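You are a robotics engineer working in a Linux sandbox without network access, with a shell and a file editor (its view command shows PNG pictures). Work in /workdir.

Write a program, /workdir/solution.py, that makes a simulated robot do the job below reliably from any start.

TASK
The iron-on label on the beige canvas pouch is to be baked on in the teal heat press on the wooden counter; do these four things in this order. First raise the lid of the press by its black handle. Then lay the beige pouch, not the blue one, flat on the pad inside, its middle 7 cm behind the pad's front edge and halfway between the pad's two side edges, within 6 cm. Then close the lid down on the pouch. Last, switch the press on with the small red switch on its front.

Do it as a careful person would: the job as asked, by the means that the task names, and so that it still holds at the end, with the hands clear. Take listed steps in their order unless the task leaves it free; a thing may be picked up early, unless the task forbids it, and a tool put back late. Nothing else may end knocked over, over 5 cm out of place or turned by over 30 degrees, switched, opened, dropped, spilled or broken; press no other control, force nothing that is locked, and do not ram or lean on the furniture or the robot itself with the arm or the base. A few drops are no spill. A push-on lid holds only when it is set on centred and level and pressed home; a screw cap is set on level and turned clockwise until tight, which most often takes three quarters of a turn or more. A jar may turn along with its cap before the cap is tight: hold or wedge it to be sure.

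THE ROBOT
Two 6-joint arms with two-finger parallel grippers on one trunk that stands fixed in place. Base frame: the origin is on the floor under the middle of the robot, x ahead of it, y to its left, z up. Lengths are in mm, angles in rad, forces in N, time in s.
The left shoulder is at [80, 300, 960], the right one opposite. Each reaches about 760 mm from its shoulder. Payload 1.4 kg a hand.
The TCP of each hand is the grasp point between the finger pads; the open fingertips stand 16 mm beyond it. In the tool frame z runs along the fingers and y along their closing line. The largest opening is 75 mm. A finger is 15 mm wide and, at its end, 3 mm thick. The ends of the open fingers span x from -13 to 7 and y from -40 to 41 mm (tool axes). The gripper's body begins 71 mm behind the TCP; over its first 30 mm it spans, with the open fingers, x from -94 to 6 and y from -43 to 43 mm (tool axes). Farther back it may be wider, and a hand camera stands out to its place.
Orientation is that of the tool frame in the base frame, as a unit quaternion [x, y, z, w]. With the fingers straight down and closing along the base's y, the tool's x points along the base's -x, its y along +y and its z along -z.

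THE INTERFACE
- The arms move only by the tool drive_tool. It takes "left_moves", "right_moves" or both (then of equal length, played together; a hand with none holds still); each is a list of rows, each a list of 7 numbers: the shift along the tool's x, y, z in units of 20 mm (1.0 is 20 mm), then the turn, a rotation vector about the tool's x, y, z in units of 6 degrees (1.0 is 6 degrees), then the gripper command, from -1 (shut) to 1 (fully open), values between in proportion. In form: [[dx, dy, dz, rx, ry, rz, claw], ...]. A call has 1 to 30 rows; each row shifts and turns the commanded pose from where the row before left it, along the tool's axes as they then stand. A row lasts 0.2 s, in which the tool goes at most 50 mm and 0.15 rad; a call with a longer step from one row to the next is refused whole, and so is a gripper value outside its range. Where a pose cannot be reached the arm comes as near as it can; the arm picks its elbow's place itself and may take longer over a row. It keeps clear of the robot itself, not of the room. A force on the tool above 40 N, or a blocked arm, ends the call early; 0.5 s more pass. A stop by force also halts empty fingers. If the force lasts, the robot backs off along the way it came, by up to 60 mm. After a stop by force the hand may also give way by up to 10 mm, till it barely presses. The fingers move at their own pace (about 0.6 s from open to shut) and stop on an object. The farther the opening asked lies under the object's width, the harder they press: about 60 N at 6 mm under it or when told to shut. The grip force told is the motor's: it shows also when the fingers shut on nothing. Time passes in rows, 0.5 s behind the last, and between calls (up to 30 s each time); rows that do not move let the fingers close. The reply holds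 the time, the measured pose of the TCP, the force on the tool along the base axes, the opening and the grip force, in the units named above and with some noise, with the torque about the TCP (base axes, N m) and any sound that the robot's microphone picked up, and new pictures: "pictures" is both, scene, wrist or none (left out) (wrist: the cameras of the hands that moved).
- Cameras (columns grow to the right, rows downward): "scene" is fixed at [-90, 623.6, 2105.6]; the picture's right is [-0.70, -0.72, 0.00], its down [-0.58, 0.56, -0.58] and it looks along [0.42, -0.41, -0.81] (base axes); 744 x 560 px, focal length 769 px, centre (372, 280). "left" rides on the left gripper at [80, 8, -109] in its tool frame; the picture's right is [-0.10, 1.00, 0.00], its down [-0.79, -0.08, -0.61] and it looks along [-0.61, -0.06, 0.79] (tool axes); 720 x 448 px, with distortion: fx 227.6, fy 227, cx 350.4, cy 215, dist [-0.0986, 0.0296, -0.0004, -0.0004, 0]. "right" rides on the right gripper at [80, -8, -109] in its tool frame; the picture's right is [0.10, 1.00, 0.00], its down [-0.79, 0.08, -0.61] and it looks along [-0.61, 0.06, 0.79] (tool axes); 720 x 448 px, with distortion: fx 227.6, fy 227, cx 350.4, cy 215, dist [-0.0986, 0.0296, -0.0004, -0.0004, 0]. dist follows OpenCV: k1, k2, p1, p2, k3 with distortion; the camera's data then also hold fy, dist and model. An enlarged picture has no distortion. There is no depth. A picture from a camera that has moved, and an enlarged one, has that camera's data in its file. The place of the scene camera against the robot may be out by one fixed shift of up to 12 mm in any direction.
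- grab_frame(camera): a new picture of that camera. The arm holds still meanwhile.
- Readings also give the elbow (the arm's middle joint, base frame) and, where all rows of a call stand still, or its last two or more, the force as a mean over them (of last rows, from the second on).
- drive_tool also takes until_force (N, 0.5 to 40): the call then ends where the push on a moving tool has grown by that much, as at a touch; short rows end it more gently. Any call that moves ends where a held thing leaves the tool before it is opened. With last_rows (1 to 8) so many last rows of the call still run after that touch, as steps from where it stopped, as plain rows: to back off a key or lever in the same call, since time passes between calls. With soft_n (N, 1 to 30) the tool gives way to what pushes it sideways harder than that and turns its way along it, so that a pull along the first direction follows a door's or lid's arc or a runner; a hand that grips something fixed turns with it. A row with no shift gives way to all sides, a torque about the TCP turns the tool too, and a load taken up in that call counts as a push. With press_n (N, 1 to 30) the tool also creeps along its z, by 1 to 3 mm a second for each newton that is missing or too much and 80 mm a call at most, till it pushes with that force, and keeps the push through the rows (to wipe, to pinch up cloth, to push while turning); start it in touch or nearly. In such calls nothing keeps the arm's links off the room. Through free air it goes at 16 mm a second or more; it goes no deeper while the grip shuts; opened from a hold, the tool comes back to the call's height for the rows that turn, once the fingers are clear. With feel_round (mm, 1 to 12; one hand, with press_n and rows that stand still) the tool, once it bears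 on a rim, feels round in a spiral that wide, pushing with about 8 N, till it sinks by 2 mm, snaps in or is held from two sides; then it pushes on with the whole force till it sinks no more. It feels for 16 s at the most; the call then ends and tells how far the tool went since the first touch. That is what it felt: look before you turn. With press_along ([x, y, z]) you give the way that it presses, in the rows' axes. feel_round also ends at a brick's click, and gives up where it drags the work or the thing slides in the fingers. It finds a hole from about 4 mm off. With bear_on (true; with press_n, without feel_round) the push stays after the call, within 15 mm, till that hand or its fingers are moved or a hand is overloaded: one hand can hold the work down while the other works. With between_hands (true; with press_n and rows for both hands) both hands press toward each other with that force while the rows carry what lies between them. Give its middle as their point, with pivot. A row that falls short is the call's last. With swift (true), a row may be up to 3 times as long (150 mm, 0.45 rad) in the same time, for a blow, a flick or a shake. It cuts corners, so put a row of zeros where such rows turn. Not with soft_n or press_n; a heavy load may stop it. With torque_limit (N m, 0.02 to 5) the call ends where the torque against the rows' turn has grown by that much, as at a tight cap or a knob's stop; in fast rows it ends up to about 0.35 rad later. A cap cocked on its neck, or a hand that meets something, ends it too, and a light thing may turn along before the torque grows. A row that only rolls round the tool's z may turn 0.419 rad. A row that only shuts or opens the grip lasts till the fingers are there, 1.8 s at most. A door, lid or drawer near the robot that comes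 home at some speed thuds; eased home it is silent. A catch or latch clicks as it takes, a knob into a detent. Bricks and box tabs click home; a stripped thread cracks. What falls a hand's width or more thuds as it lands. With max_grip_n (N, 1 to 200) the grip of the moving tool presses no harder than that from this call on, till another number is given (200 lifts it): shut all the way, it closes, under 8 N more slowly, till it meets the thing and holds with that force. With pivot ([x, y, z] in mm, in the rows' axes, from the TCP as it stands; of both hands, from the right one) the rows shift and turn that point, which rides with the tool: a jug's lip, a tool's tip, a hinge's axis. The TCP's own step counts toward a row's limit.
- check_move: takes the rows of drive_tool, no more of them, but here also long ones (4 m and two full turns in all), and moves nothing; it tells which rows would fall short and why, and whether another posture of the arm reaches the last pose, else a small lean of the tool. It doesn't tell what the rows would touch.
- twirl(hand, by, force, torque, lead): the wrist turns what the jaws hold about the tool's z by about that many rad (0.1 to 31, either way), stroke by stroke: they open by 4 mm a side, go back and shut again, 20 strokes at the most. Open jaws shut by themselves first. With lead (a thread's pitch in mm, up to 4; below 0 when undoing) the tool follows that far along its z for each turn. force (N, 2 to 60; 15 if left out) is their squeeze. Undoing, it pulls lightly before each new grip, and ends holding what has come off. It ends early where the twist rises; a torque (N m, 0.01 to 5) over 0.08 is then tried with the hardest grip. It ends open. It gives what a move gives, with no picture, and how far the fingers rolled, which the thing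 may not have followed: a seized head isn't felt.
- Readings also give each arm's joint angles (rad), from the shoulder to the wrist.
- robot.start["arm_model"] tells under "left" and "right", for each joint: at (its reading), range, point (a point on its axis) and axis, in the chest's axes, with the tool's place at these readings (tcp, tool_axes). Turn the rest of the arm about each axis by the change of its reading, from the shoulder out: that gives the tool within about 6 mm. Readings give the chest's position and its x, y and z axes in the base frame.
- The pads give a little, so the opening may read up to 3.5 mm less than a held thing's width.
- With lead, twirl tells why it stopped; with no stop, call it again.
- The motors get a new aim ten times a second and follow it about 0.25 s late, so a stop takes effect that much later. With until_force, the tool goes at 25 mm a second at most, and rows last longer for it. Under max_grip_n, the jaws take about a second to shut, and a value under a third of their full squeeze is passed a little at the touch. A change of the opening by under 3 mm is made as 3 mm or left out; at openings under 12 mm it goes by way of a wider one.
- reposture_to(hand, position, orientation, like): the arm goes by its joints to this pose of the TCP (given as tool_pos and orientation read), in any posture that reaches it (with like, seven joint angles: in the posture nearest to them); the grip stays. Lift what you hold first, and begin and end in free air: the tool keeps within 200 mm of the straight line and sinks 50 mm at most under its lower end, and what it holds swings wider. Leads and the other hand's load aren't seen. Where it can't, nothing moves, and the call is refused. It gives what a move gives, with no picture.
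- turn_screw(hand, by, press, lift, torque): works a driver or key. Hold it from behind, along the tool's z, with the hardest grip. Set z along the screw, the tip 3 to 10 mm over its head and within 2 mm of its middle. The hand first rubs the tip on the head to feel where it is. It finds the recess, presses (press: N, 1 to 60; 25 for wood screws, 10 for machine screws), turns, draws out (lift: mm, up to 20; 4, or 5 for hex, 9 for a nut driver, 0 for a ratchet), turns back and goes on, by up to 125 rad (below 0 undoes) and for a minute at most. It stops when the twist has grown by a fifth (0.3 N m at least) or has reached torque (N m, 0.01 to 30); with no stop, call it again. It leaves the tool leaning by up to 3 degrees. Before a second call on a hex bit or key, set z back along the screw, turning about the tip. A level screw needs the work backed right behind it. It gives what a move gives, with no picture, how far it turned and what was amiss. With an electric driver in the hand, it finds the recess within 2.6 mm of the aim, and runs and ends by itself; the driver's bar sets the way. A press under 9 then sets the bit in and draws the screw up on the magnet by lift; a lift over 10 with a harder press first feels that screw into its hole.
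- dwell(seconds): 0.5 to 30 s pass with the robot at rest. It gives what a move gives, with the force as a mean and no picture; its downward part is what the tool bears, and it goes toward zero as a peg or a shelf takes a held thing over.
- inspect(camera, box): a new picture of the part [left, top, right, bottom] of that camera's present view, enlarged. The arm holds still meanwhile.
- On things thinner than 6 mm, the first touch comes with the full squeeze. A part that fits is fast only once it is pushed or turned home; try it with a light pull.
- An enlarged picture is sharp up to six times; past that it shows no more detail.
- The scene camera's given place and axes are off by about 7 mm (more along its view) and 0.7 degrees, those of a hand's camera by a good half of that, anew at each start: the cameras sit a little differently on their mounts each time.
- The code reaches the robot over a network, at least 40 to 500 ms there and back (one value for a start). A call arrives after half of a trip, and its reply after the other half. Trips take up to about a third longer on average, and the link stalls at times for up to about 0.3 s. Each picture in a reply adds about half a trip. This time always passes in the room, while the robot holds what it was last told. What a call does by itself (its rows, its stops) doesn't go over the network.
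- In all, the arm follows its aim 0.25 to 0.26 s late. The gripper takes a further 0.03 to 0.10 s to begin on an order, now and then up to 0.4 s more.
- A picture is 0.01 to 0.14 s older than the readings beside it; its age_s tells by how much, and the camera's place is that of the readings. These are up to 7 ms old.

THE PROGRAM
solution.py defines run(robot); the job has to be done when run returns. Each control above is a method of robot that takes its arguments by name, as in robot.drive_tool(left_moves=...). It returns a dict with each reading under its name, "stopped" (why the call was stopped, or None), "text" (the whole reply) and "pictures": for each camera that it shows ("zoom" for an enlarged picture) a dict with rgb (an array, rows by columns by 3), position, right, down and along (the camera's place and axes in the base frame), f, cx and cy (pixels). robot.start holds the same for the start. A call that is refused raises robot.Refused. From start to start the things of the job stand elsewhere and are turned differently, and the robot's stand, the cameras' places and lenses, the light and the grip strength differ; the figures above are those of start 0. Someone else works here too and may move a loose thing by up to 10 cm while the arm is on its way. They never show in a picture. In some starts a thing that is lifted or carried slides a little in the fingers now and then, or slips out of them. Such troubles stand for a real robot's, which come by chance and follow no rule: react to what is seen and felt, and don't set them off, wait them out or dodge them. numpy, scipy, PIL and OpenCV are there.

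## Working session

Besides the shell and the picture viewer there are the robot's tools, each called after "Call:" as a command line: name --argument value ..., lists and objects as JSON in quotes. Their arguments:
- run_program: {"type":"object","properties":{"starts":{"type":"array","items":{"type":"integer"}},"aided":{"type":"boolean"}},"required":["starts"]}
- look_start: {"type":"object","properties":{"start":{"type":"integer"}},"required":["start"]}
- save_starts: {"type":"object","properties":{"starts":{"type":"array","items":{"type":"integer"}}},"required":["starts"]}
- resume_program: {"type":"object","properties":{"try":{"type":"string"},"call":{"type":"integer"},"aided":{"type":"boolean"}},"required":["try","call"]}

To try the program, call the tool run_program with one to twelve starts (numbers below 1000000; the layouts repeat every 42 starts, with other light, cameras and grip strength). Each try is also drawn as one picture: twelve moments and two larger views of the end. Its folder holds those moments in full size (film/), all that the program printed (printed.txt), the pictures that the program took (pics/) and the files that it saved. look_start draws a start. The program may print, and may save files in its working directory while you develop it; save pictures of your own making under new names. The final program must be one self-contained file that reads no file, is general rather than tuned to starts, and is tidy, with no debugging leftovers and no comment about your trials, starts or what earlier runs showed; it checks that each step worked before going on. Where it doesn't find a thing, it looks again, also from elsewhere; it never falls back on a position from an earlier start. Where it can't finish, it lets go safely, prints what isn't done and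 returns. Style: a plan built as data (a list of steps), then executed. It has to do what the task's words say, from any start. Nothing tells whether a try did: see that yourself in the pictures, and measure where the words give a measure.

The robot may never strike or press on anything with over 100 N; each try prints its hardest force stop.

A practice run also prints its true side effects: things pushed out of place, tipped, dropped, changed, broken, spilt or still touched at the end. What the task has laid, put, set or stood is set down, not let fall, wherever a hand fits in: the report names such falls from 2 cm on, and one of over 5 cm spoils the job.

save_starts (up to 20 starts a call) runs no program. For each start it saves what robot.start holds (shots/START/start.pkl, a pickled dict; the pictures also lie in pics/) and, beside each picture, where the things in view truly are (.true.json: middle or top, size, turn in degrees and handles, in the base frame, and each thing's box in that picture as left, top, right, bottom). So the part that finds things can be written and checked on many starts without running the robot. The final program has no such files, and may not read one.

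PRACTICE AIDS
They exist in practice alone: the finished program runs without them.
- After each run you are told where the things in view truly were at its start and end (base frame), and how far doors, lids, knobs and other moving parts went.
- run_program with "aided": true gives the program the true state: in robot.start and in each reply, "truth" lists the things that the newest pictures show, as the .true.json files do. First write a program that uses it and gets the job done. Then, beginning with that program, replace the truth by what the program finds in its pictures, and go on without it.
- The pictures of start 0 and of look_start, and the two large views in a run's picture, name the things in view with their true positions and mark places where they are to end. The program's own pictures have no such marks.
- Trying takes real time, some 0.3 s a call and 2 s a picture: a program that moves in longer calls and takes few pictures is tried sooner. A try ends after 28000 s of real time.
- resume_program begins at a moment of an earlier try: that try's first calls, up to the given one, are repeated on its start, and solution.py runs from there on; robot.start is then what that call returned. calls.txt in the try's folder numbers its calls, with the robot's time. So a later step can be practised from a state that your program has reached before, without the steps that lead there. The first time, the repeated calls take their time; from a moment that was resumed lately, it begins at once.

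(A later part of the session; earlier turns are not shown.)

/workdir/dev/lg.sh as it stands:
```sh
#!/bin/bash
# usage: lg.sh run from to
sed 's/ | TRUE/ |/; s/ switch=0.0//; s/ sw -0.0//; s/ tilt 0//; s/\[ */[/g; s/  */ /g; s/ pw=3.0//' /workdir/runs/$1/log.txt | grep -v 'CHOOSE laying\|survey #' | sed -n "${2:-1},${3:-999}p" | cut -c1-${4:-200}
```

Call:
run_program --starts '[25,33,3,32,34,35,36,37,38,39,40,41]' --aided true

```text
start 25: the program ran to its end; ended at 242 s after 125 calls; force stops 0; side effects: none; picture: runs/027_start25/film.png
truly, at the start (base frame, mm): heat press lid middle [706.0, 150.0, 957.0], turned to -0.0 degrees (shut 0.0, open 55.0); canvas pouch middle [604.0, -145.0, 853.0], turned 64.0 degrees; heat press power switch middle [539.0, 30.0, 874.0], turned to -0.0 degrees (shut 0.0, open 40.0); tumble dryer start button middle [504.0, 415.0, 760.0], slid to -0.0 (shut 0.0, open 2.0); heat press heat dial middle [540.0, 100.0, 882.0], turned to 0.0 degrees (shut 0.0, open 180.0); tumble dryer power button middle [504.0, 520.0, 760.0], slid to -0.0 (shut 0.0, open 2.0); mug middle [650.0, 470.0, 897.0], turned -90.0 degrees; creased cotton square middle [680.0, -510.0, 865.0], its own corners [[552.0, -385.0, 867.0], [551.0, -633.0, 864.0], [809.0, -632.0, 865.0], [810.0, -385.0, 864.0]], 99% lying open; wool pressing mat middle [680.0, -510.0, 856.0], turned -90.0 degrees; heat press middle [755.0, 150.0, 910.0], turned -90.0 degrees; tumble dryer program dial middle [496.0, 675.0, 776.0], turned to -0.0 degrees (shut 0.0, open 315.0); kettle switch middle [803.0, 483.0, 888.0], turned to 0.0 degrees (shut 0.0, open 14.0)
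truly, at the end (base frame, mm): heat press lid middle [706.0, 150.0, 958.0], turned to 0.3 degrees (shut 0.0, open 55.0); canvas pouch middle [653.0, 148.0, 928.0], turned 79.0 degrees; heat press power switch middle [539.0, 30.0, 882.0], turned to 40.0 degrees (shut 0.0, open 40.0); tumble dryer program dial middle [496.0, 675.0, 776.0], turned to -0.0 degrees (shut 0.0, open 315.0)
truly, parts that move: heat press lid turns from 0 (shut) to 55 (open) degrees: -0 at the start, -0 to 52.5 on the way, 0.3 at the end; heat press power switch turns from 0 (shut) to 40 (open) degrees: -0 at the start, -0 to 40 on the way, 40 at the end; tumble dryer start button slides from 0 (shut) to 2 (open) mm: -0 at the start, -0 to -0 on the way, -0 at the end; heat press heat dial turns from 0 (shut) to 180 (open) degrees: 0 at the start, 0 to 0 on the way, 0 at the end; tumble dryer power button slides from 0 (shut) to 2 (open) mm: -0 at the start, -0 to -0 on the way, -0 at the end; tumble dryer program dial turns from 0 (shut) to 315 (open) degrees: -0 at the start, -0 to -0 on the way, -0 at the end; kettle switch turns from 0 (shut) to 14 (open) degrees: 0 at the start, 0 to 0 on the way, 0 at the end; pressing bench top left drawer slides from 0 (shut) to 353 (open) mm: 0 at the start, 0 to 0 on the way, 0 at the end
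all steps are done

start 33: the program ran to its end; ended at 303 s after 146 calls; force stops 0; side effects: none; picture: runs/027_start33/film.png
truly, at the start (base frame, mm): heat press lid middle [706.0, 300.0, 957.0], turned to -0.0 degrees (shut 0.0, open 55.0); canvas pouch middle [589.0, -5.0, 853.0], turned -72.0 degrees; heat press power switch middle [539.0, 180.0, 874.0], turned to -0.0 degrees (shut 0.0, open 40.0); heat press heat dial middle [540.0, 250.0, 882.0], turned to 0.0 degrees (shut 0.0, open 180.0); creased cotton square middle [680.0, -360.0, 865.0], its own corners [[552.0, -235.0, 867.0], [551.0, -483.0, 864.0], [809.0, -482.0, 865.0], [810.0, -235.0, 864.0]], 99% lying open; wool pressing mat middle [680.0, -360.0, 856.0], turned -90.0 degrees; tumble dryer start button middle [504.0, 565.0, 760.0], slid to -0.0 (shut 0.0, open 2.0); tumble dryer power button middle [504.0, 670.0, 760.0], slid to -0.0 (shut 0.0, open 2.0)
truly, at the end (base frame, mm): heat press lid middle [706.0, 300.0, 958.0], turned to 0.3 degrees (shut 0.0, open 55.0); canvas pouch middle [655.0, 302.0, 928.0], turned -10.0 degrees; heat press power switch middle [539.0, 180.0, 882.0], turned to 40.0 degrees (shut 0.0, open 40.0)
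truly, parts that move: heat press lid turns from 0 (shut) to 55 (open) degrees: -0 at the start, -0 to 53.2 on the way, 0.3 at the end; heat press power switch turns from 0 (shut) to 40 (open) degrees: -0 at the start, -0 to 40 on the way, 40 at the end; heat press heat dial turns from 0 (shut) to 180 (open) degrees: 0 at the start, 0 to 0 on the way, 0 at the end; tumble dryer start button slides from 0 (shut) to 2 (open) mm: -0 at the start, -0 to -0 on the way, -0 at the end; tumble dryer power button slides from 0 (shut) to 2 (open) mm: -0 at the start, -0 to -0 on the way, -0 at the end; pressing bench top left drawer slides from 0 (shut) to 353 (open) mm: 0 at the start, 0 to 0 on the way, 0 at the end; kettle switch turns from 0 (shut) to 14 (open) degrees: 0 at the start, 0 to 0 on the way, 0 at the end
lay the beige pouch on the pad: the right hand does not get there; looking again
lay the beige pouch on the pad: the pouch has been moved; looking again
lay the beige pouch on the pad: the pouch has been moved; looking again
lay the beige pouch on the pad: the pouch has been moved; looking again
all steps are done

start 3: the program ran to its end; ended at 230 s after 115 calls; force stops 0; side effects: none; picture: runs/027_start3/film.png
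truly, at the start (base frame, mm): heat press lid middle [706.0, 300.0, 957.0], turned to -0.0 degrees (shut 0.0, open 55.0); canvas pouch middle [584.0, -6.0, 853.0], turned -84.0 degrees; heat press power switch middle [539.0, 180.0, 874.0], turned to -0.0 degrees (shut 0.0, open 40.0); heat press heat dial middle [540.0, 250.0, 882.0], turned to 0.0 degrees (shut 0.0, open 180.0); creased cotton square middle [680.0, -360.0, 865.0], its own corners [[552.0, -235.0, 867.0], [551.0, -483.0, 864.0], [809.0, -482.0, 865.0], [810.0, -235.0, 864.0]], 99% lying open; wool pressing mat middle [680.0, -360.0, 856.0], turned -90.0 degrees; tumble dryer start button middle [504.0, 565.0, 760.0], slid to -0.0 (shut 0.0, open 2.0); tumble dryer power button middle [504.0, 670.0, 760.0], slid to -0.0 (shut 0.0, open 2.0)
truly, at the end (base frame, mm): heat press lid middle [706.0, 300.0, 958.0], turned to 0.3 degrees (shut 0.0, open 55.0); canvas pouch middle [656.0, 301.0, 928.0], turned -25.0 degrees; heat press power switch middle [539.0, 180.0, 882.0], turned to 40.0 degrees (shut 0.0, open 40.0)
truly, parts that move: heat press lid turns from 0 (shut) to 55 (open) degrees: -0 at the start, -0 to 51.5 on the way, 0.3 at the end; heat press power switch turns from 0 (shut) to 40 (open) degrees: -0 at the start, -0 to 40 on the way, 40 at the end; heat press heat dial turns from 0 (shut) to 180 (open) degrees: 0 at the start, 0 to 0 on the way, 0 at the end; tumble dryer start button slides from 0 (shut) to 2 (open) mm: -0 at the start, -0 to -0 on the way, -0 at the end; tumble dryer power button slides from 0 (shut) to 2 (open) mm: -0 at the start, -0 to -0 on the way, -0 at the end; pressing bench top left drawer slides from 0 (shut) to 353 (open) mm: 0 at the start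, 0 to 0 on the way, 0 at the end; kettle switch turns from 0 (shut) to 14 (open) degrees: 0 at the start, 0 to 0 on the way, 0 at the end
all steps are done

start 32: the program ran to its end; ended at 471 s after 217 calls; force stops 0; side effects: panel beige on the floor; panel beige was dropped, not set down; canvas pouch was let fall 78 cm into its place; picture: runs/027_start32/film.png
truly, at the start (base frame, mm): heat press lid middle [706.0, 300.0, 957.0], turned to -0.0 degrees (shut 0.0, open 55.0); canvas pouch middle [592.0, -4.0, 853.0], turned -130.0 degrees; heat press power switch middle [539.0, 180.0, 874.0], turned to -0.0 degrees (shut 0.0, open 40.0); heat press heat dial middle [540.0, 250.0, 882.0], turned to 0.0 degrees (shut 0.0, open 180.0); creased cotton square middle [680.0, -360.0, 865.0], its own corners [[552.0, -235.0, 867.0], [551.0, -483.0, 864.0], [809.0, -482.0, 865.0], [810.0, -235.0, 864.0]], 99% lying open; wool pressing mat middle [680.0, -360.0, 856.0], turned -90.0 degrees; tumble dryer start button middle [504.0, 565.0, 760.0], slid to -0.0 (shut 0.0, open 2.0); tumble dryer power button middle [504.0, 670.0, 760.0], slid to -0.0 (shut 0.0, open 2.0); heat press middle [755.0, 300.0, 910.0], turned -90.0 degrees
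truly, at the end (base frame, mm): 
truly, parts that move: heat press lid turns from 0 (shut) to 55 (open) degrees: -0 at the start, -0 to 53.4 on the way, 53.3 at the end; heat press power switch turns from 0 (shut) to 40 (open) degrees: -0 at the start, -0 to -0 on the way, -0 at the end; heat press heat dial turns from 0 (shut) to 180 (open) degrees: 0 at the start, 0 to 0 on the way, 0 at the end; tumble dryer start button slides from 0 (shut) to 2 (open) mm: -0 at the start, -0 to -0 on the way, -0 at the end; tumble dryer power button slides from 0 (shut) to 2 (open) mm: -0 at the start, -0 to -0 on the way, -0 at the end; pressing bench top left drawer slides from 0 (shut) to 353 (open) mm: 0 at the start, 0 to 0 on the way, 0 at the end
lay the beige pouch on the pad: the pouch is not between the fingers; looking again
lay the beige pouch on the pad: the pouch is not where it was; looking again
lay the beige pouch on the pad: the pouch is not where it was; looking again
lay the beige pouch on the pad: the pouch is not where it was; looking again
lay the beige pouch on the pad: the pouch is not where it was; looking again
lay the beige pouch on the pad: the pouch is not where it was; looking again
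lay the beige pouch on the pad: the pouch is not where it was; looking again
lay the beige pouch on the pad: the pouch is not where it was; looking again
lay the beige pouch on the pad: the pouch is not where it was; looking again
lay the beige pouch on the pad: the pouch is not where it was; looking again
lay the beige pouch on the pad: no arm can reach it; looking again
lay the beige pouch on the pad: no arm can reach it; looking again
lay the beige pouch on the pad: no arm can reach it; looking again
not done: lay the beige pouch on the pad, close the lid, switch the press on

start 34: the program ran to its end; ended at 201 s after 105 calls; force stops 0; side effects: none; picture: runs/027_start34/film.png
truly, at the start (base frame, mm): heat press lid middle [706.0, 200.0, 957.0], turned to -0.0 degrees (shut 0.0, open 55.0); canvas pouch middle [647.0, -112.0, 853.0], turned -162.0 degrees; heat press power switch middle [539.0, 80.0, 874.0], turned to -0.0 degrees (shut 0.0, open 40.0); heat press heat dial middle [540.0, 150.0, 882.0], turned to 0.0 degrees (shut 0.0, open 180.0); tumble dryer start button middle [504.0, 465.0, 760.0], slid to -0.0 (shut 0.0, open 2.0); creased cotton square middle [680.0, -460.0, 865.0], its own corners [[552.0, -335.0, 867.0], [551.0, -583.0, 864.0], [809.0, -582.0, 865.0], [810.0, -335.0, 864.0]], 99% lying open; wool pressing mat middle [680.0, -460.0, 856.0], turned -90.0 degrees; tumble dryer power button middle [504.0, 570.0, 760.0], slid to -0.0 (shut 0.0, open 2.0); mug middle [650.0, 520.0, 897.0], turned -90.0 degrees
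truly, at the end (base frame, mm): heat press lid middle [706.0, 200.0, 958.0], turned to 0.2 degrees (shut 0.0, open 55.0); canvas pouch middle [624.0, 203.0, 928.0], turned -136.0 degrees; heat press power switch middle [539.0, 80.0, 882.0], turned to 40.0 degrees (shut 0.0, open 40.0); tumble dryer program dial middle [496.0, 725.0, 776.0], turned to -0.0 degrees (shut 0.0, open 315.0); mug middle [650.0, 520.0, 897.0], turned -90.0 degrees
truly, parts that move: heat press lid turns from 0 (shut) to 55 (open) degrees: -0 at the start, -0 to 51.4 on the way, 0.2 at the end; heat press power switch turns from 0 (shut) to 40 (open) degrees: -0 at the start, -0 to 40 on the way, 40 at the end; heat press heat dial turns from 0 (shut) to 180 (open) degrees: 0 at the start, 0 to 0 on the way, 0 at the end; tumble dryer start button slides from 0 (shut) to 2 (open) mm: -0 at the start, -0 to -0 on the way, -0 at the end; tumble dryer power button slides from 0 (shut) to 2 (open) mm: -0 at the start, -0 to -0 on the way, -0 at the end; pressing bench top left drawer slides from 0 (shut) to 353 (open) mm: 0 at the start, 0 to 0 on the way, 0 at the end; tumble dryer program dial turns from 0 (shut) to 315 (open) degrees: -0 at the start, -0 to -0 on the way, -0 at the end; kettle switch turns from 0 (shut) to 14 (open) degrees: 0 at the start, 0 to 0 on the way, 0 at the end
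all steps are done

start 35: the program ran to its end; ended at 221 s after 109 calls; force stops 0; side effects: none; picture: runs/027_start35/film.png
truly, at the start (base frame, mm): heat press lid middle [706.0, 200.0, 957.0], turned to -0.0 degrees (shut 0.0, open 55.0); canvas pouch middle [626.0, -97.0, 853.0], turned 127.0 degrees; heat press power switch middle [539.0, 80.0, 874.0], turned to -0.0 degrees (shut 0.0, open 40.0); heat press heat dial middle [540.0, 150.0, 882.0], turned to 0.0 degrees (shut 0.0, open 180.0); tumble dryer start button middle [504.0, 465.0, 760.0], slid to -0.0 (shut 0.0, open 2.0); creased cotton square middle [680.0, -460.0, 865.0], its own corners [[552.0, -335.0, 867.0], [551.0, -583.0, 864.0], [809.0, -582.0, 865.0], [810.0, -335.0, 864.0]], 99% lying open; wool pressing mat middle [680.0, -460.0, 856.0], turned -90.0 degrees; tumble dryer power button middle [504.0, 570.0, 760.0], slid to -0.0 (shut 0.0, open 2.0); mug middle [650.0, 520.0, 897.0], turned -90.0 degrees
truly, at the end (base frame, mm): heat press lid middle [706.0, 200.0, 958.0], turned to 0.2 degrees (shut 0.0, open 55.0); canvas pouch middle [630.0, 200.0, 928.0], turned 152.0 degrees; heat press power switch middle [539.0, 80.0, 882.0], turned to 40.0 degrees (shut 0.0, open 40.0); tumble dryer start button middle [504.0, 465.0, 760.0], slid to -0.0 (shut 0.0, open 2.0)
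truly, parts that move: heat press lid turns from 0 (shut) to 55 (open) degrees: -0 at the start, -0 to 50.9 on the way, 0.2 at the end; heat press power switch turns from 0 (shut) to 40 (open) degrees: -0 at the start, -0 to 40 on the way, 40 at the end; heat press heat dial turns from 0 (shut) to 180 (open) degrees: 0 at the start, 0 to 0 on the way, 0 at the end; tumble dryer start button slides from 0 (shut) to 2 (open) mm: -0 at the start, -0 to -0 on the way, -0 at the end; tumble dryer power button slides from 0 (shut) to 2 (open) mm: -0 at the start, -0 to -0 on the way, -0 at the end; pressing bench top left drawer slides from 0 (shut) to 353 (open) mm: 0 at the start, 0 to 0 on the way, 0 at the end; kettle switch turns from 0 (shut) to 14 (open) degrees: 0 at the start, 0 to 0 on the way, 0 at the end
all steps are done

start 36: the program ran to its end; ended at 229 s after 103 calls; force stops 0; side effects: none; picture: runs/027_start36/film.png
truly, at the start (base frame, mm): heat press lid middle [706.0, 250.0, 957.0], turned to -0.0 degrees (shut 0.0, open 55.0); canvas pouch middle [644.0, -65.0, 853.0], turned -172.0 degrees; heat press power switch middle [539.0, 130.0, 874.0], turned to -0.0 degrees (shut 0.0, open 40.0); heat press heat dial middle [540.0, 200.0, 882.0], turned to 0.0 degrees (shut 0.0, open 180.0); creased cotton square middle [680.0, -410.0, 865.0], its own corners [[552.0, -285.0, 867.0], [551.0, -533.0, 864.0], [809.0, -532.0, 865.0], [810.0, -285.0, 864.0]], 99% lying open; wool pressing mat middle [680.0, -410.0, 856.0], turned -90.0 degrees; tumble dryer start button middle [504.0, 515.0, 760.0], slid to -0.0 (shut 0.0, open 2.0); tumble dryer power button middle [504.0, 620.0, 760.0], slid to -0.0 (shut 0.0,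 open 2.0); mug middle [650.0, 570.0, 897.0], turned -90.0 degrees
truly, at the end (base frame, mm): heat press lid middle [706.0, 250.0, 958.0], turned to 0.3 degrees (shut 0.0, open 55.0); canvas pouch middle [627.0, 248.0, 928.0], turned -127.0 degrees; heat press power switch middle [539.0, 130.0, 882.0], turned to 40.0 degrees (shut 0.0, open 40.0)
truly, parts that move: heat press lid turns from 0 (shut) to 55 (open) degrees: -0 at the start, -0 to 51.1 on the way, 0.3 at the end; heat press power switch turns from 0 (shut) to 40 (open) degrees: -0 at the start, -0 to 40 on the way, 40 at the end; heat press heat dial turns from 0 (shut) to 180 (open) degrees: 0 at the start, 0 to 0 on the way, 0 at the end; tumble dryer start button slides from 0 (shut) to 2 (open) mm: -0 at the start, -0 to -0 on the way, -0 at the end; tumble dryer power button slides from 0 (shut) to 2 (open) mm: -0 at the start, -0 to -0 on the way, -0 at the end; pressing bench top left drawer slides from 0 (shut) to 353 (open) mm: 0 at the start, 0 to 0 on the way, 0 at the end; kettle switch turns from 0 (shut) to 14 (open) degrees: 0 at the start, 0 to 0 on the way, 0 at the end; tumble dryer program dial turns from 0 (shut) to 315 (open) degrees: -0 at the start, -0 to -0 on the way, -0 at the end
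all steps are done

start 37: the program ran to its end; ended at 261 s after 133 calls; force stops 0; side effects: none; picture: runs/027_start37/film.png
truly, at the start (base frame, mm): heat press lid middle [706.0, 150.0, 957.0], turned to -0.0 degrees (shut 0.0, open 55.0); canvas pouch middle [655.0, -154.0, 853.0], turned 92.0 degrees; heat press power switch middle [539.0, 30.0, 874.0], turned to -0.0 degrees (shut 0.0, open 40.0); tumble dryer start button middle [504.0, 415.0, 760.0], slid to -0.0 (shut 0.0, open 2.0); heat press heat dial middle [540.0, 100.0, 882.0], turned to 0.0 degrees (shut 0.0, open 180.0); tumble dryer power button middle [504.0, 520.0, 760.0], slid to -0.0 (shut 0.0, open 2.0); mug middle [650.0, 470.0, 897.0], turned -90.0 degrees; creased cotton square middle [680.0, -510.0, 865.0], its own corners [[552.0, -385.0, 867.0], [551.0, -633.0, 864.0], [809.0, -632.0, 865.0], [810.0, -385.0, 864.0]], 99% lying open; wool pressing mat middle [680.0, -510.0, 856.0], turned -90.0 degrees; heat press middle [755.0, 150.0, 910.0], turned -90.0 degrees; tumble dryer program dial middle [496.0, 675.0, 776.0], turned to -0.0 degrees (shut 0.0, open 315.0); kettle switch middle [803.0, 483.0, 888.0], turned to 0.0 degrees (shut 0.0, open 14.0)
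truly, at the end (base frame, mm): heat press lid middle [706.0, 150.0, 958.0], turned to 0.3 degrees (shut 0.0, open 55.0); canvas pouch middle [655.0, 146.0, 928.0], turned 125.0 degrees; heat press power switch middle [539.0, 30.0, 882.0], turned to 40.0 degrees (shut 0.0, open 40.0); tumble dryer power button middle [504.0, 520.0, 760.0], slid to -0.0 (shut 0.0, open 2.0); tumble dryer program dial middle [496.0, 675.0, 776.0], turned to -0.0 degrees (shut 0.0, open 315.0)
truly, parts that move: heat press lid turns from 0 (shut) to 55 (open) degrees: -0 at the start, -0 to 49.2 on the way, 0.3 at the end; heat press power switch turns from 0 (shut) to 40 (open) degrees: -0 at the start, -0 to 40 on the way, 40 at the end; tumble dryer start button slides from 0 (shut) to 2 (open) mm: -0 at the start, -0 to -0 on the way, -0 at the end; heat press heat dial turns from 0 (shut) to 180 (open) degrees: 0 at the start, 0 to 0 on the way, 0 at the end; tumble dryer power button slides from 0 (shut) to 2 (open) mm: -0 at the start, -0 to -0 on the way, -0 at the end; tumble dryer program dial turns from 0 (shut) to 315 (open) degrees: -0 at the start, -0 to -0 on the way, -0 at the end; kettle switch turns from 0 (shut) to 14 (open) degrees: 0 at the start, 0 to 0 on the way, 0 at the end; pressing bench top left drawer slides from 0 (shut) to 353 (open) mm: 0 at the start, 0 to 0 on the way, 0 at the end
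lay the beige pouch on the pad: the pouch has been moved; looking again
all steps are done

start 38: the program ran to its end; ended at 247 s after 103 calls; force stops 0; side effects: panel beige on the floor; panel beige was dropped, not set down; canvas pouch was let fall 86 cm into its place; picture: runs/027_start38/film.png
truly, at the start (base frame, mm): heat press lid middle [706.0, 200.0, 957.0], turned to -0.0 degrees (shut 0.0, open 55.0); canvas pouch middle [573.0, -104.0, 853.0], turned 33.0 degrees; heat press power switch middle [539.0, 80.0, 874.0], turned to -0.0 degrees (shut 0.0, open 40.0); heat press heat dial middle [540.0, 150.0, 882.0], turned to 0.0 degrees (shut 0.0, open 180.0); tumble dryer start button middle [504.0, 465.0, 760.0], slid to -0.0 (shut 0.0, open 2.0); creased cotton square middle [680.0, -460.0, 865.0], its own corners [[552.0, -335.0, 867.0], [551.0, -583.0, 864.0], [809.0, -582.0, 865.0], [810.0, -335.0, 864.0]], 99% lying open; wool pressing mat middle [680.0, -460.0, 856.0], turned -90.0 degrees; tumble dryer power button middle [504.0, 570.0, 760.0], slid to -0.0 (shut 0.0, open 2.0); mug middle [650.0, 520.0, 897.0], turned -90.0 degrees
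truly, at the end (base frame, mm): heat press lid middle [763.0, 200.0, 1123.0], turned to 50.8 degrees (shut 0.0, open 55.0); heat press pad top [700.0, 200.0, 925.0], turned -90.0 degrees; heat press power switch middle [539.0, 80.0, 874.0], turned to -0.0 degrees (shut 0.0, open 40.0)
truly, parts that move: heat press lid turns from 0 (shut) to 55 (open) degrees: -0 at the start, -0 to 51.2 on the way, 50.8 at the end; heat press power switch turns from 0 (shut) to 40 (open) degrees: -0 at the start, -0 to -0 on the way, -0 at the end; heat press heat dial turns from 0 (shut) to 180 (open) degrees: 0 at the start, 0 to 0 on the way, 0 at the end; tumble dryer start button slides from 0 (shut) to 2 (open) mm: -0 at the start, -0 to -0 on the way, -0 at the end; tumble dryer power button slides from 0 (shut) to 2 (open) mm: -0 at the start, -0 to -0 on the way, -0 at the end; pressing bench top left drawer slides from 0 (shut) to 353 (open) mm: 0 at the start, 0 to 0 on the way, 0 at the end
lay the beige pouch on the pad: the pouch is not where it was; looking again
lay the beige pouch on the pad: the pouch is not between the fingers; looking again
lay the beige pouch on the pad: the pouch is not where it was; looking again
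lay the beige pouch on the pad: no arm can reach it; looking again
lay the beige pouch on the pad: no arm can reach it; looking again
lay the beige pouch on the pad: no arm can reach it; looking again
lay the beige pouch on the pad: no arm can reach it; looking again
lay the beige pouch on the pad: no arm can reach it; looking again
lay the beige pouch on the pad: no arm can reach it; looking again
lay the beige pouch on the pad: no arm can reach it; looking again
lay the beige pouch on the pad: no arm can reach it; looking again
lay the beige pouch on the pad: no arm can reach it; looking again
lay the beige pouch on the pad: no arm can reach it; looking again
not done: lay the beige pouch on the pad, close the lid, switch the press on

start 39: the program ran to its end; ended at 201 s after 100 calls; force stops 0; side effects: none; picture: runs/027_start39/film.png
truly, at the start (base frame, mm): heat press lid middle [706.0, 200.0, 957.0], turned to -0.0 degrees (shut 0.0, open 55.0); canvas pouch middle [654.0, -110.0, 853.0], turned -164.0 degrees; heat press power switch middle [539.0, 80.0, 874.0], turned to -0.0 degrees (shut 0.0, open 40.0); heat press heat dial middle [540.0, 150.0, 882.0], turned to 0.0 degrees (shut 0.0, open 180.0); tumble dryer start button middle [504.0, 465.0, 760.0], slid to -0.0 (shut 0.0, open 2.0); creased cotton square middle [680.0, -460.0, 865.0], its own corners [[552.0, -335.0, 867.0], [551.0, -583.0, 864.0], [809.0, -582.0, 865.0], [810.0, -335.0, 864.0]], 99% lying open; wool pressing mat middle [680.0, -460.0, 856.0], turned -90.0 degrees; tumble dryer power button middle [504.0, 570.0, 760.0], slid to -0.0 (shut 0.0, open 2.0); mug middle [650.0, 520.0, 897.0], turned -90.0 degrees
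truly, at the end (base frame, mm): heat press lid middle [706.0, 200.0, 958.0], turned to 0.3 degrees (shut 0.0, open 55.0); canvas pouch middle [639.0, 201.0, 928.0], turned -144.0 degrees; heat press power switch middle [539.0, 80.0, 882.0], turned to 40.0 degrees (shut 0.0, open 40.0); tumble dryer start button middle [504.0, 465.0, 760.0], slid to -0.0 (shut 0.0, open 2.0)
truly, parts that move: heat press lid turns from 0 (shut) to 55 (open) degrees: -0 at the start, -0 to 51 on the way, 0.3 at the end; heat press power switch turns from 0 (shut) to 40 (open) degrees: -0 at the start, -0 to 40 on the way, 40 at the end; heat press heat dial turns from 0 (shut) to 180 (open) degrees: 0 at the start, 0 to 0 on the way, 0 at the end; tumble dryer start button slides from 0 (shut) to 2 (open) mm: -0 at the start, -0 to -0 on the way, -0 at the end; tumble dryer power button slides from 0 (shut) to 2 (open) mm: -0 at the start, -0 to -0 on the way, -0 at the end; kettle switch turns from 0 (shut) to 14 (open) degrees: 0 at the start, 0 to 0 on the way, 0 at the end; pressing bench top left drawer slides from 0 (shut) to 353 (open) mm: 0 at the start, 0 to 0 on the way, 0 at the end; tumble dryer program dial turns from 0 (shut) to 315 (open) degrees: -0 at the start, -0 to -0 on the way, -0 at the end
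all steps are done

start 40: the program ran to its end; ended at 203 s after 105 calls; force stops 0; side effects: none; picture: runs/027_start40/film.png
truly, at the start (base frame, mm): heat press lid middle [706.0, 200.0, 957.0], turned to -0.0 degrees (shut 0.0, open 55.0); canvas pouch middle [610.0, -82.0, 853.0], turned -132.0 degrees; heat press power switch middle [539.0, 80.0, 874.0], turned to -0.0 degrees (shut 0.0, open 40.0); heat press heat dial middle [540.0, 150.0, 882.0], turned to 0.0 degrees (shut 0.0, open 180.0); tumble dryer start button middle [504.0, 465.0, 760.0], slid to -0.0 (shut 0.0, open 2.0); creased cotton square middle [680.0, -460.0, 865.0], its own corners [[552.0, -335.0, 867.0], [551.0, -583.0, 864.0], [809.0, -582.0, 865.0], [810.0, -335.0, 864.0]], 99% lying open; wool pressing mat middle [680.0, -460.0, 856.0], turned -90.0 degrees; mug middle [650.0, 520.0, 897.0], turned -90.0 degrees
truly, at the end (base frame, mm): heat press lid middle [706.0, 200.0, 958.0], turned to 0.2 degrees (shut 0.0, open 55.0); canvas pouch middle [632.0, 198.0, 928.0], turned -107.0 degrees; heat press power switch middle [539.0, 80.0, 882.0], turned to 40.0 degrees (shut 0.0, open 40.0); mug middle [650.0, 520.0, 897.0], turned -90.0 degrees
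truly, parts that move: heat press lid turns from 0 (shut) to 55 (open) degrees: -0 at the start, -0 to 52.9 on the way, 0.2 at the end; heat press power switch turns from 0 (shut) to 40 (open) degrees: -0 at the start, -0 to 40 on the way, 40 at the end; heat press heat dial turns from 0 (shut) to 180 (open) degrees: 0 at the start, 0 to 0 on the way, 0 at the end; tumble dryer start button slides from 0 (shut) to 2 (open) mm: -0 at the start, -0 to -0 on the way, -0 at the end; kettle switch turns from 0 (shut) to 14 (open) degrees: 0 at the start, 0 to 0 on the way, 0 at the end; pressing bench top left drawer slides from 0 (shut) to 353 (open) mm: 0 at the start, 0 to 0 on the way, 0 at the end; tumble dryer program dial turns from 0 (shut) to 315 (open) degrees: -0 at the start, -0 to -0 on the way, -0 at the end
all steps are done

start 41: the program ran to its end; ended at 262 s after 124 calls; force stops 0; side effects: none; picture: runs/027_start41/film.png
truly, at the start (base frame, mm): heat press lid middle [706.0, 200.0, 957.0], turned to -0.0 degrees (shut 0.0, open 55.0); canvas pouch middle [568.0, -106.0, 853.0], turned -58.0 degrees; heat press power switch middle [539.0, 80.0, 874.0], turned to -0.0 degrees (shut 0.0, open 40.0); heat press heat dial middle [540.0, 150.0, 882.0], turned to 0.0 degrees (shut 0.0, open 180.0); tumble dryer start button middle [504.0, 465.0, 760.0], slid to -0.0 (shut 0.0, open 2.0); tumble dryer power button middle [504.0, 570.0, 760.0], slid to -0.0 (shut 0.0, open 2.0); creased cotton square middle [680.0, -460.0, 865.0], its own corners [[552.0, -335.0, 867.0], [551.0, -583.0, 864.0], [809.0, -582.0, 865.0], [810.0, -335.0, 864.0]], 99% lying open; wool pressing mat middle [680.0, -460.0, 856.0], turned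 -90.0 degrees; mug middle [650.0, 520.0, 897.0], turned -90.0 degrees; heat press middle [755.0, 200.0, 910.0], turned -90.0 degrees; tumble dryer program dial middle [496.0, 725.0, 776.0], turned to -0.0 degrees (shut 0.0, open 315.0)
truly, at the end (base frame, mm): heat press lid middle [706.0, 200.0, 958.0], turned to 0.3 degrees (shut 0.0, open 55.0); canvas pouch middle [655.0, 199.0, 928.0], turned -28.0 degrees; heat press power switch middle [539.0, 80.0, 882.0], turned to 40.0 degrees (shut 0.0, open 40.0)
truly, parts that move: heat press lid turns from 0 (shut) to 55 (open) degrees: -0 at the start, -0 to 50.8 on the way, 0.3 at the end; heat press power switch turns from 0 (shut) to 40 (open) degrees: -0 at the start, -0 to 40 on the way, 40 at the end; heat press heat dial turns from 0 (shut) to 180 (open) degrees: 0 at the start, 0 to 0 on the way, 0 at the end; tumble dryer start button slides from 0 (shut) to 2 (open) mm: -0 at the start, -0 to -0 on the way, -0 at the end; tumble dryer power button slides from 0 (shut) to 2 (open) mm: -0 at the start, -0 to -0 on the way, -0 at the end; tumble dryer program dial turns from 0 (shut) to 315 (open) degrees: -0 at the start, -0 to -0 on the way, -0 at the end; pressing bench top left drawer slides from 0 (shut) to 353 (open) mm: 0 at the start, 0 to 0 on the way, 0 at the end; kettle switch turns from 0 (shut) to 14 (open) degrees: 0 at the start, 0 to 0 on the way, 0 at the end
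lay the beige pouch on the pad: the pouch has been moved; looking again
all steps are done
```

```bash
cd /workdir; n=$(dev/lg.sh 027_start32 | grep -n 'lay the beige' | head -1 | cut -d: -f1); dev/lg.sh 027_start32 $n $((n+42)) 215
```

```text
===== lay the beige pouch on the pad
CHOOSE pinch_from 11.62 ((-26.1 -317.2 3.0) right -1 0 8 0) base 10.32 margin 0.36 cpu 2.0
CHOOSE stroke 1.29 (left 1 -15 59) base 0.05 margin 0.42 cpu 0.1
 SETTLE #24 left dt 4.2 moved [0.7 -0.1 -2.2] [0. 0.4 0. ] dj [0. 0. 0.2 0.1 0. -0.1] fk-read [-0.1 0.1 0.5] [-0. -0. 0.]
 #25 l t=57 foll/travel p [-14.4 -287.5 155.6] err [-0.5 -0.5 -1.8] [0.1 0.1 -0.2] w 0.0 F [-8. 9. -5.] lead [0.2 0.9 -1.1 0.8 0.5 -0.2] m 0.43 | lid 53.3 pouch [42. -304. 3.] yaw 50
LOOK #27 left d [-19.6 19.9 16.6 2.7 -0.9 1.6] tot [6.1 29.5 -13.9] [0.3 5. 1.5] good 79/79 label 36/36 lid=53.3 pu=40.9 pv=-309.0 pyaw=50.6 | lid 53.3 pouch [42. -304. 3.] yaw 50
CHOOSE stroke 0.15 (left 1 -15 54) base 0.11 margin 0.60 cpu 0.0
 #28 l t=61 foll/reach p [31.9 -302.8 49.8] err [-0.7 0.9 -1.1] [0. 0.3 0.2] w 0.0 F [-7. 6. -1.] lead [-0.1 0.8 -0.5 -0.7 -0.3 -0.5] m 0.54 | lid 53.3 pouch [42. -304. 3.] yaw 50
LOOK #30 left d [-5.5 -5. -0.6 2.4 -0.9 0.1] tot [0.6 24.5 -14.6] [2.7 4.1 1.7] good 79/79 label 30/30 lid=53.3 pu=42.6 pv=-303.6 pyaw=50.3 | lid 53.3 pouch [42. -304. 3.] yaw 50
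 #31 l t=63 foll/reach p [33.3 -297.7 24.9] err [-1. 0.6 -6.1] [0.5 0.2 0. ] w 0.0 F [8. -7. -1.] lead [-0.2 -1.2 0.2 -0.4 -0.6 -0.4] m 0.63 | lid 53.3 pouch [42. -304. 3.] yaw 50
 #32 l t=64 foll/reach p [33.8 -298.3 31.6] err [-0.5 -0. 0.6] [-0.2 0.3 -0.3] w 0.0 F [-1. 1. -2.] lead [-0.1 -1. -0.8 0.4 -0.1 0.4] m 0.63 | lid 53.3 pouch [42. -304. 3.] yaw 50
 #34 l t=72 foll/slide_ p [-35.5 -311.1 43.6] err [-1.1 0.7 -2.4] [0.3 0.4 0.4] w 0.0 F [0. -0. -3.] lead [0.1 -1.1 -0.4 -0. 0.1 -0. ] m 0.90 | lid 53.3 pouch [-19. -317. 3.] yaw 49
 #35 l t=73 foll/slide_ p [-93. -296.4 155.9] err [-1.8 0.2 4. ] [-0.3 -0. -0. ] w 0.0 F [5. -6. 1.] lead [0.1 -0.6 -0.5 0. 0.5 0.1] m 0.82 | lid 53.3 pouch [-19. -317. 3.] yaw 49
LOOK #37 left d [3.2 2.6 0.7 1. -0.7 -0.1] tot [3.8 27.1 -13.8] [3.7 3.4 1.6] good 62/62 label 40/40 lid=53.3 pu=-18.6 pv=-317.4 pyaw=49.5 | lid 53.3 pouch [-19. -317. 3.] yaw 49
CHOOSE pinch_from 8.03 (None right -1 0 8 -15) base 6.74 margin 0.36 cpu 1.3
CHOOSE pinch 8.03 (right -1 0 8 -15) base 6.74 margin 0.36 cpu 0.2
 #38 l t=83 foll/travel p [-295.5 254.3 234.8] err [2.1 -0.1 3.3] [0.5 -0.3 -0.4] w 0.0 F [2. 2. 4.] lead [-0.5 -0.8 0.7 -0. -0.4 0.4] m 0.94 | lid 53.3 pouch [-19. -317. 3.] yaw 49
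 #40 r t=91 foll/travel p [-145.7 -328.6 155.1] err [-5.1 3.8 -1.3] [0.1 0.4 0.6] w 40.0 F [1. 0. 4.] lead [-0.8 1. 0.5 -1.4 0.1 -1.2] m 0.39 | lid 53.3 pouch [-19. -317. 3.] yaw 49
LOOK #42 right d [-8.7 1.5 -4.3 -3.4 0.9 -1.1] tot [-8.7 1.5 -4.3] [-3.4 0.9 -1.1] good 152/166 label 40/40 lid=53.4 pu=-18.4 pv=-317.2 pyaw=49.6 | lid 53.3 pouch [-19. -317. 3.] yaw 49
CHOOSE pinch 6.75 (right -1 0 8 -15) base 6.74 margin 0.36 cpu 0.2
 #43 r t=93 foll/reach p [-154.3 -331.2 103.1] err [-0.4 1.1 -0.2] [0.7 -0.1 0.1] w 40.0 F [-1. 1. 3.] lead [-0.8 0.9 0.6 -0.7 -0.3 -0.2] m 0.41 | lid 53.3 pouch [-19. -317. 3.] yaw 49
LOOK #45 right d [-0.5 2.3 -1. -0. -0. 0.1] tot [-9.2 3.8 -5.3] [-3.4 0.9 -1. ] good 134/160 label 40/40 lid=53.4 pu=-18.1 pv=-317.0 pyaw=49.5 | lid 53.3 pouch [-19. -317. 3.] yaw 49
 #46 r t=97 foll/reach p [-154.9 -330.8 14.8] err [-1.2 1.2 3.7] [1. -0.2 0.2] w 40.0 F [-4. -2. 5.] lead [-1. 1.6 -0.8 -0.9 -0.4 -0.9] m 0.28 | lid 53.3 pouch [-22. -317. 16.] yaw 51 tilt 15
 #47 r t=98 foll/reach p [-154.3 -330.3 12.8] err [-0.6 1.7 1.7] [0.4 -0.2 0.1] w 40.0 F [-2. -2. 3.] lead [-1. 1.5 -0.6 -0.8 -0.1 -0.9] m 0.27 | lid 53.3 pouch [-23. -317. 18.] yaw 51 tilt 17
 #48 r t=100 foll/reach p [-102.4 -331.2 0.1] err [-6.4 0.8 -2.9] [-0.8 0.1 -0.1] w 40.0 F [-11. -5. 6.] lead [-1.7 1.1 -1.1 0.5 -1.4 -0.7] m 0.30 | lid 53.3 pouch [-68. -310. 33.] yaw 84 tilt 82
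 #49 r t=102 foll/reach p [-102.4 -330.6 1.9] err [-6.4 1.4 -1.1] [-0.7 0.5 -0.4] w 40.0 F [-6. -1. -3.] lead [-1.7 -0.5 -1.5 -0.6 -2.1 -0.1] m 0.32 | lid 53.3 pouch [-68. -309. 33.] yaw 84 tilt 81
 #50 r t=103 foll/reach p [-102.5 -330.4 1. ] err [-6.5 1.6 -2. ] [-0.7 0.6 -0.5] w 40.0 F [-7. -2. 1.] lead [-1.7 1. -1.3 -1.9 -2.3 -0.7] m 0.32 | lid 53.3 pouch [-68. -309. 33.] yaw 84 tilt 81
 #51 r t=104 foll/reach p [-102.6 -330.4 1. ] err [-6.6 1.6 -2. ] [-0.8 0.3 -0.4] w 40.0 F [-8. -2. 3.] lead [-1.8 0.9 -1.3 -1.8 -2.4 -0.9] m 0.31 | lid 53.3 pouch [-68. -309. 33.] yaw 84 tilt 81
 #52 r t=105 foll/reach p [-99.6 -330.1 26.7] err [-3.6 1.8 -3.5] [-1.3 1.2 0.8] w 40.0 F [1. 3. -5.] lead [-1.2 -0.5 0.1 -1. -0.4 -0.8] m 0.40 | lid 53.3 pouch [-76. -312. -47.] yaw 89 tilt 87
 #53 r t=107 foll/reach p [-99.3 -331. 27.6] err [-3.3 0.9 -2.6] [-0.9 0.9 0.5] w 40.0 F [-3. -2. 1.] lead [-1.1 1.2 -0.9 -2.2 0.4 -0.8] m 0.40 | lid 53.3 pouch [-82. -318. -61.] yaw 89 tilt 81
 #54 r t=108 foll/reach p [-98.9 -330.9 27.3] err [-2.9 1. -2.9] [-1. 0.6 0. ] w 40.0 F [-6. -4. 3.] lead [-1.2 0.9 -1. -1.7 0.1 -0.5] m 0.39 | lid 53.3 pouch [-82. -318. -61.] yaw 89 tilt 81
 #55 r t=109 foll/reach p [-98.4 -331.1 29. ] err [-2.4 0.8 -1.2] [-0.1 0.4 -0.4] w 40.0 F [-3. 1. -4.] lead [-1.2 -0.7 -0.8 -2.2 -1. -0.4] m 0.40 | lid 53.3 pouch [-85. -318. -60.] yaw 88 tilt 79
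 #56 ['heard: thud']
 #56 r t=110 grip/carry_ p [-94.8 -327.6 36.8] err [0. 0. 0.] [0. 0. 0.] w 0.0 F [-0. 1. -2.] lead [-1. -0. -0.3 -1.7 -0.2 -0.6] m 0.39 | lid 53.3 pouch [-168. -307. -847.] yaw 89 tilt 180
!!! lay the beige pouch on the pad: the pouch is not between the fingers; looking again
 #57 r t=111 grip/let_go p [-94.3 -327.3 38.8] err [0. 0. 0.] [0. 0. 0.] w 40.0 F [0. 2. -2.] lead [-1. -0. -0.3 -0.9 -0.2 -0.5] m 0.37 | lid 53.3
 #58 r t=113 let_/clear_ p [-156.2 -323.7 50. ] err [-4.2 3.6 3.1] [0.3 0.2 0.4] w 40.0 F [2. 1. -2.] lead [-0.5 0.2 0.4 -1.4 0.1 -0.5] m 0.38 | lid 53.3
 #60 r t=121 foll/travel p [-309.3 -832.7 242.5] err [-1.6 0. 2.4] [-0.3 -0.1 0.1] w 40.0 F [1. 0. -2.] lead [-0.1 -0.5 -0.4 0.2 0.2 0.6] m 0.93 | lid 53.3
CHOOSE pinch_from 8.18 (None right -1 0 8 -15) base 6.89 margin 0.37 cpu 1.4
CHOOSE pinch 8.55 (right -1 0 8 -30) base 7.22 margin 0.32 cpu 0.2
 #63 r t=131 foll/travel p [-144.6 -343.2 156.4] err [-4. 3.8 -0. ] [0. 0.3 0.4] w 40.0 F [0. -0. 3.] lead [-0.7 0.9 0.8 -1.5 0. -0.9] m 0.46 | lid 53.3
LOOK #65 right d [2.1 -1.6 -2.4 0.3 -0. -0.2] tot [-7.1 2.2 -7.8] [-3.1 0.8 -1.2] good 117/130 label 0/0 lid=53.4 | lid 53.3
!!! lay the beige pouch on the pad: the pouch is not where it was; looking again
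```

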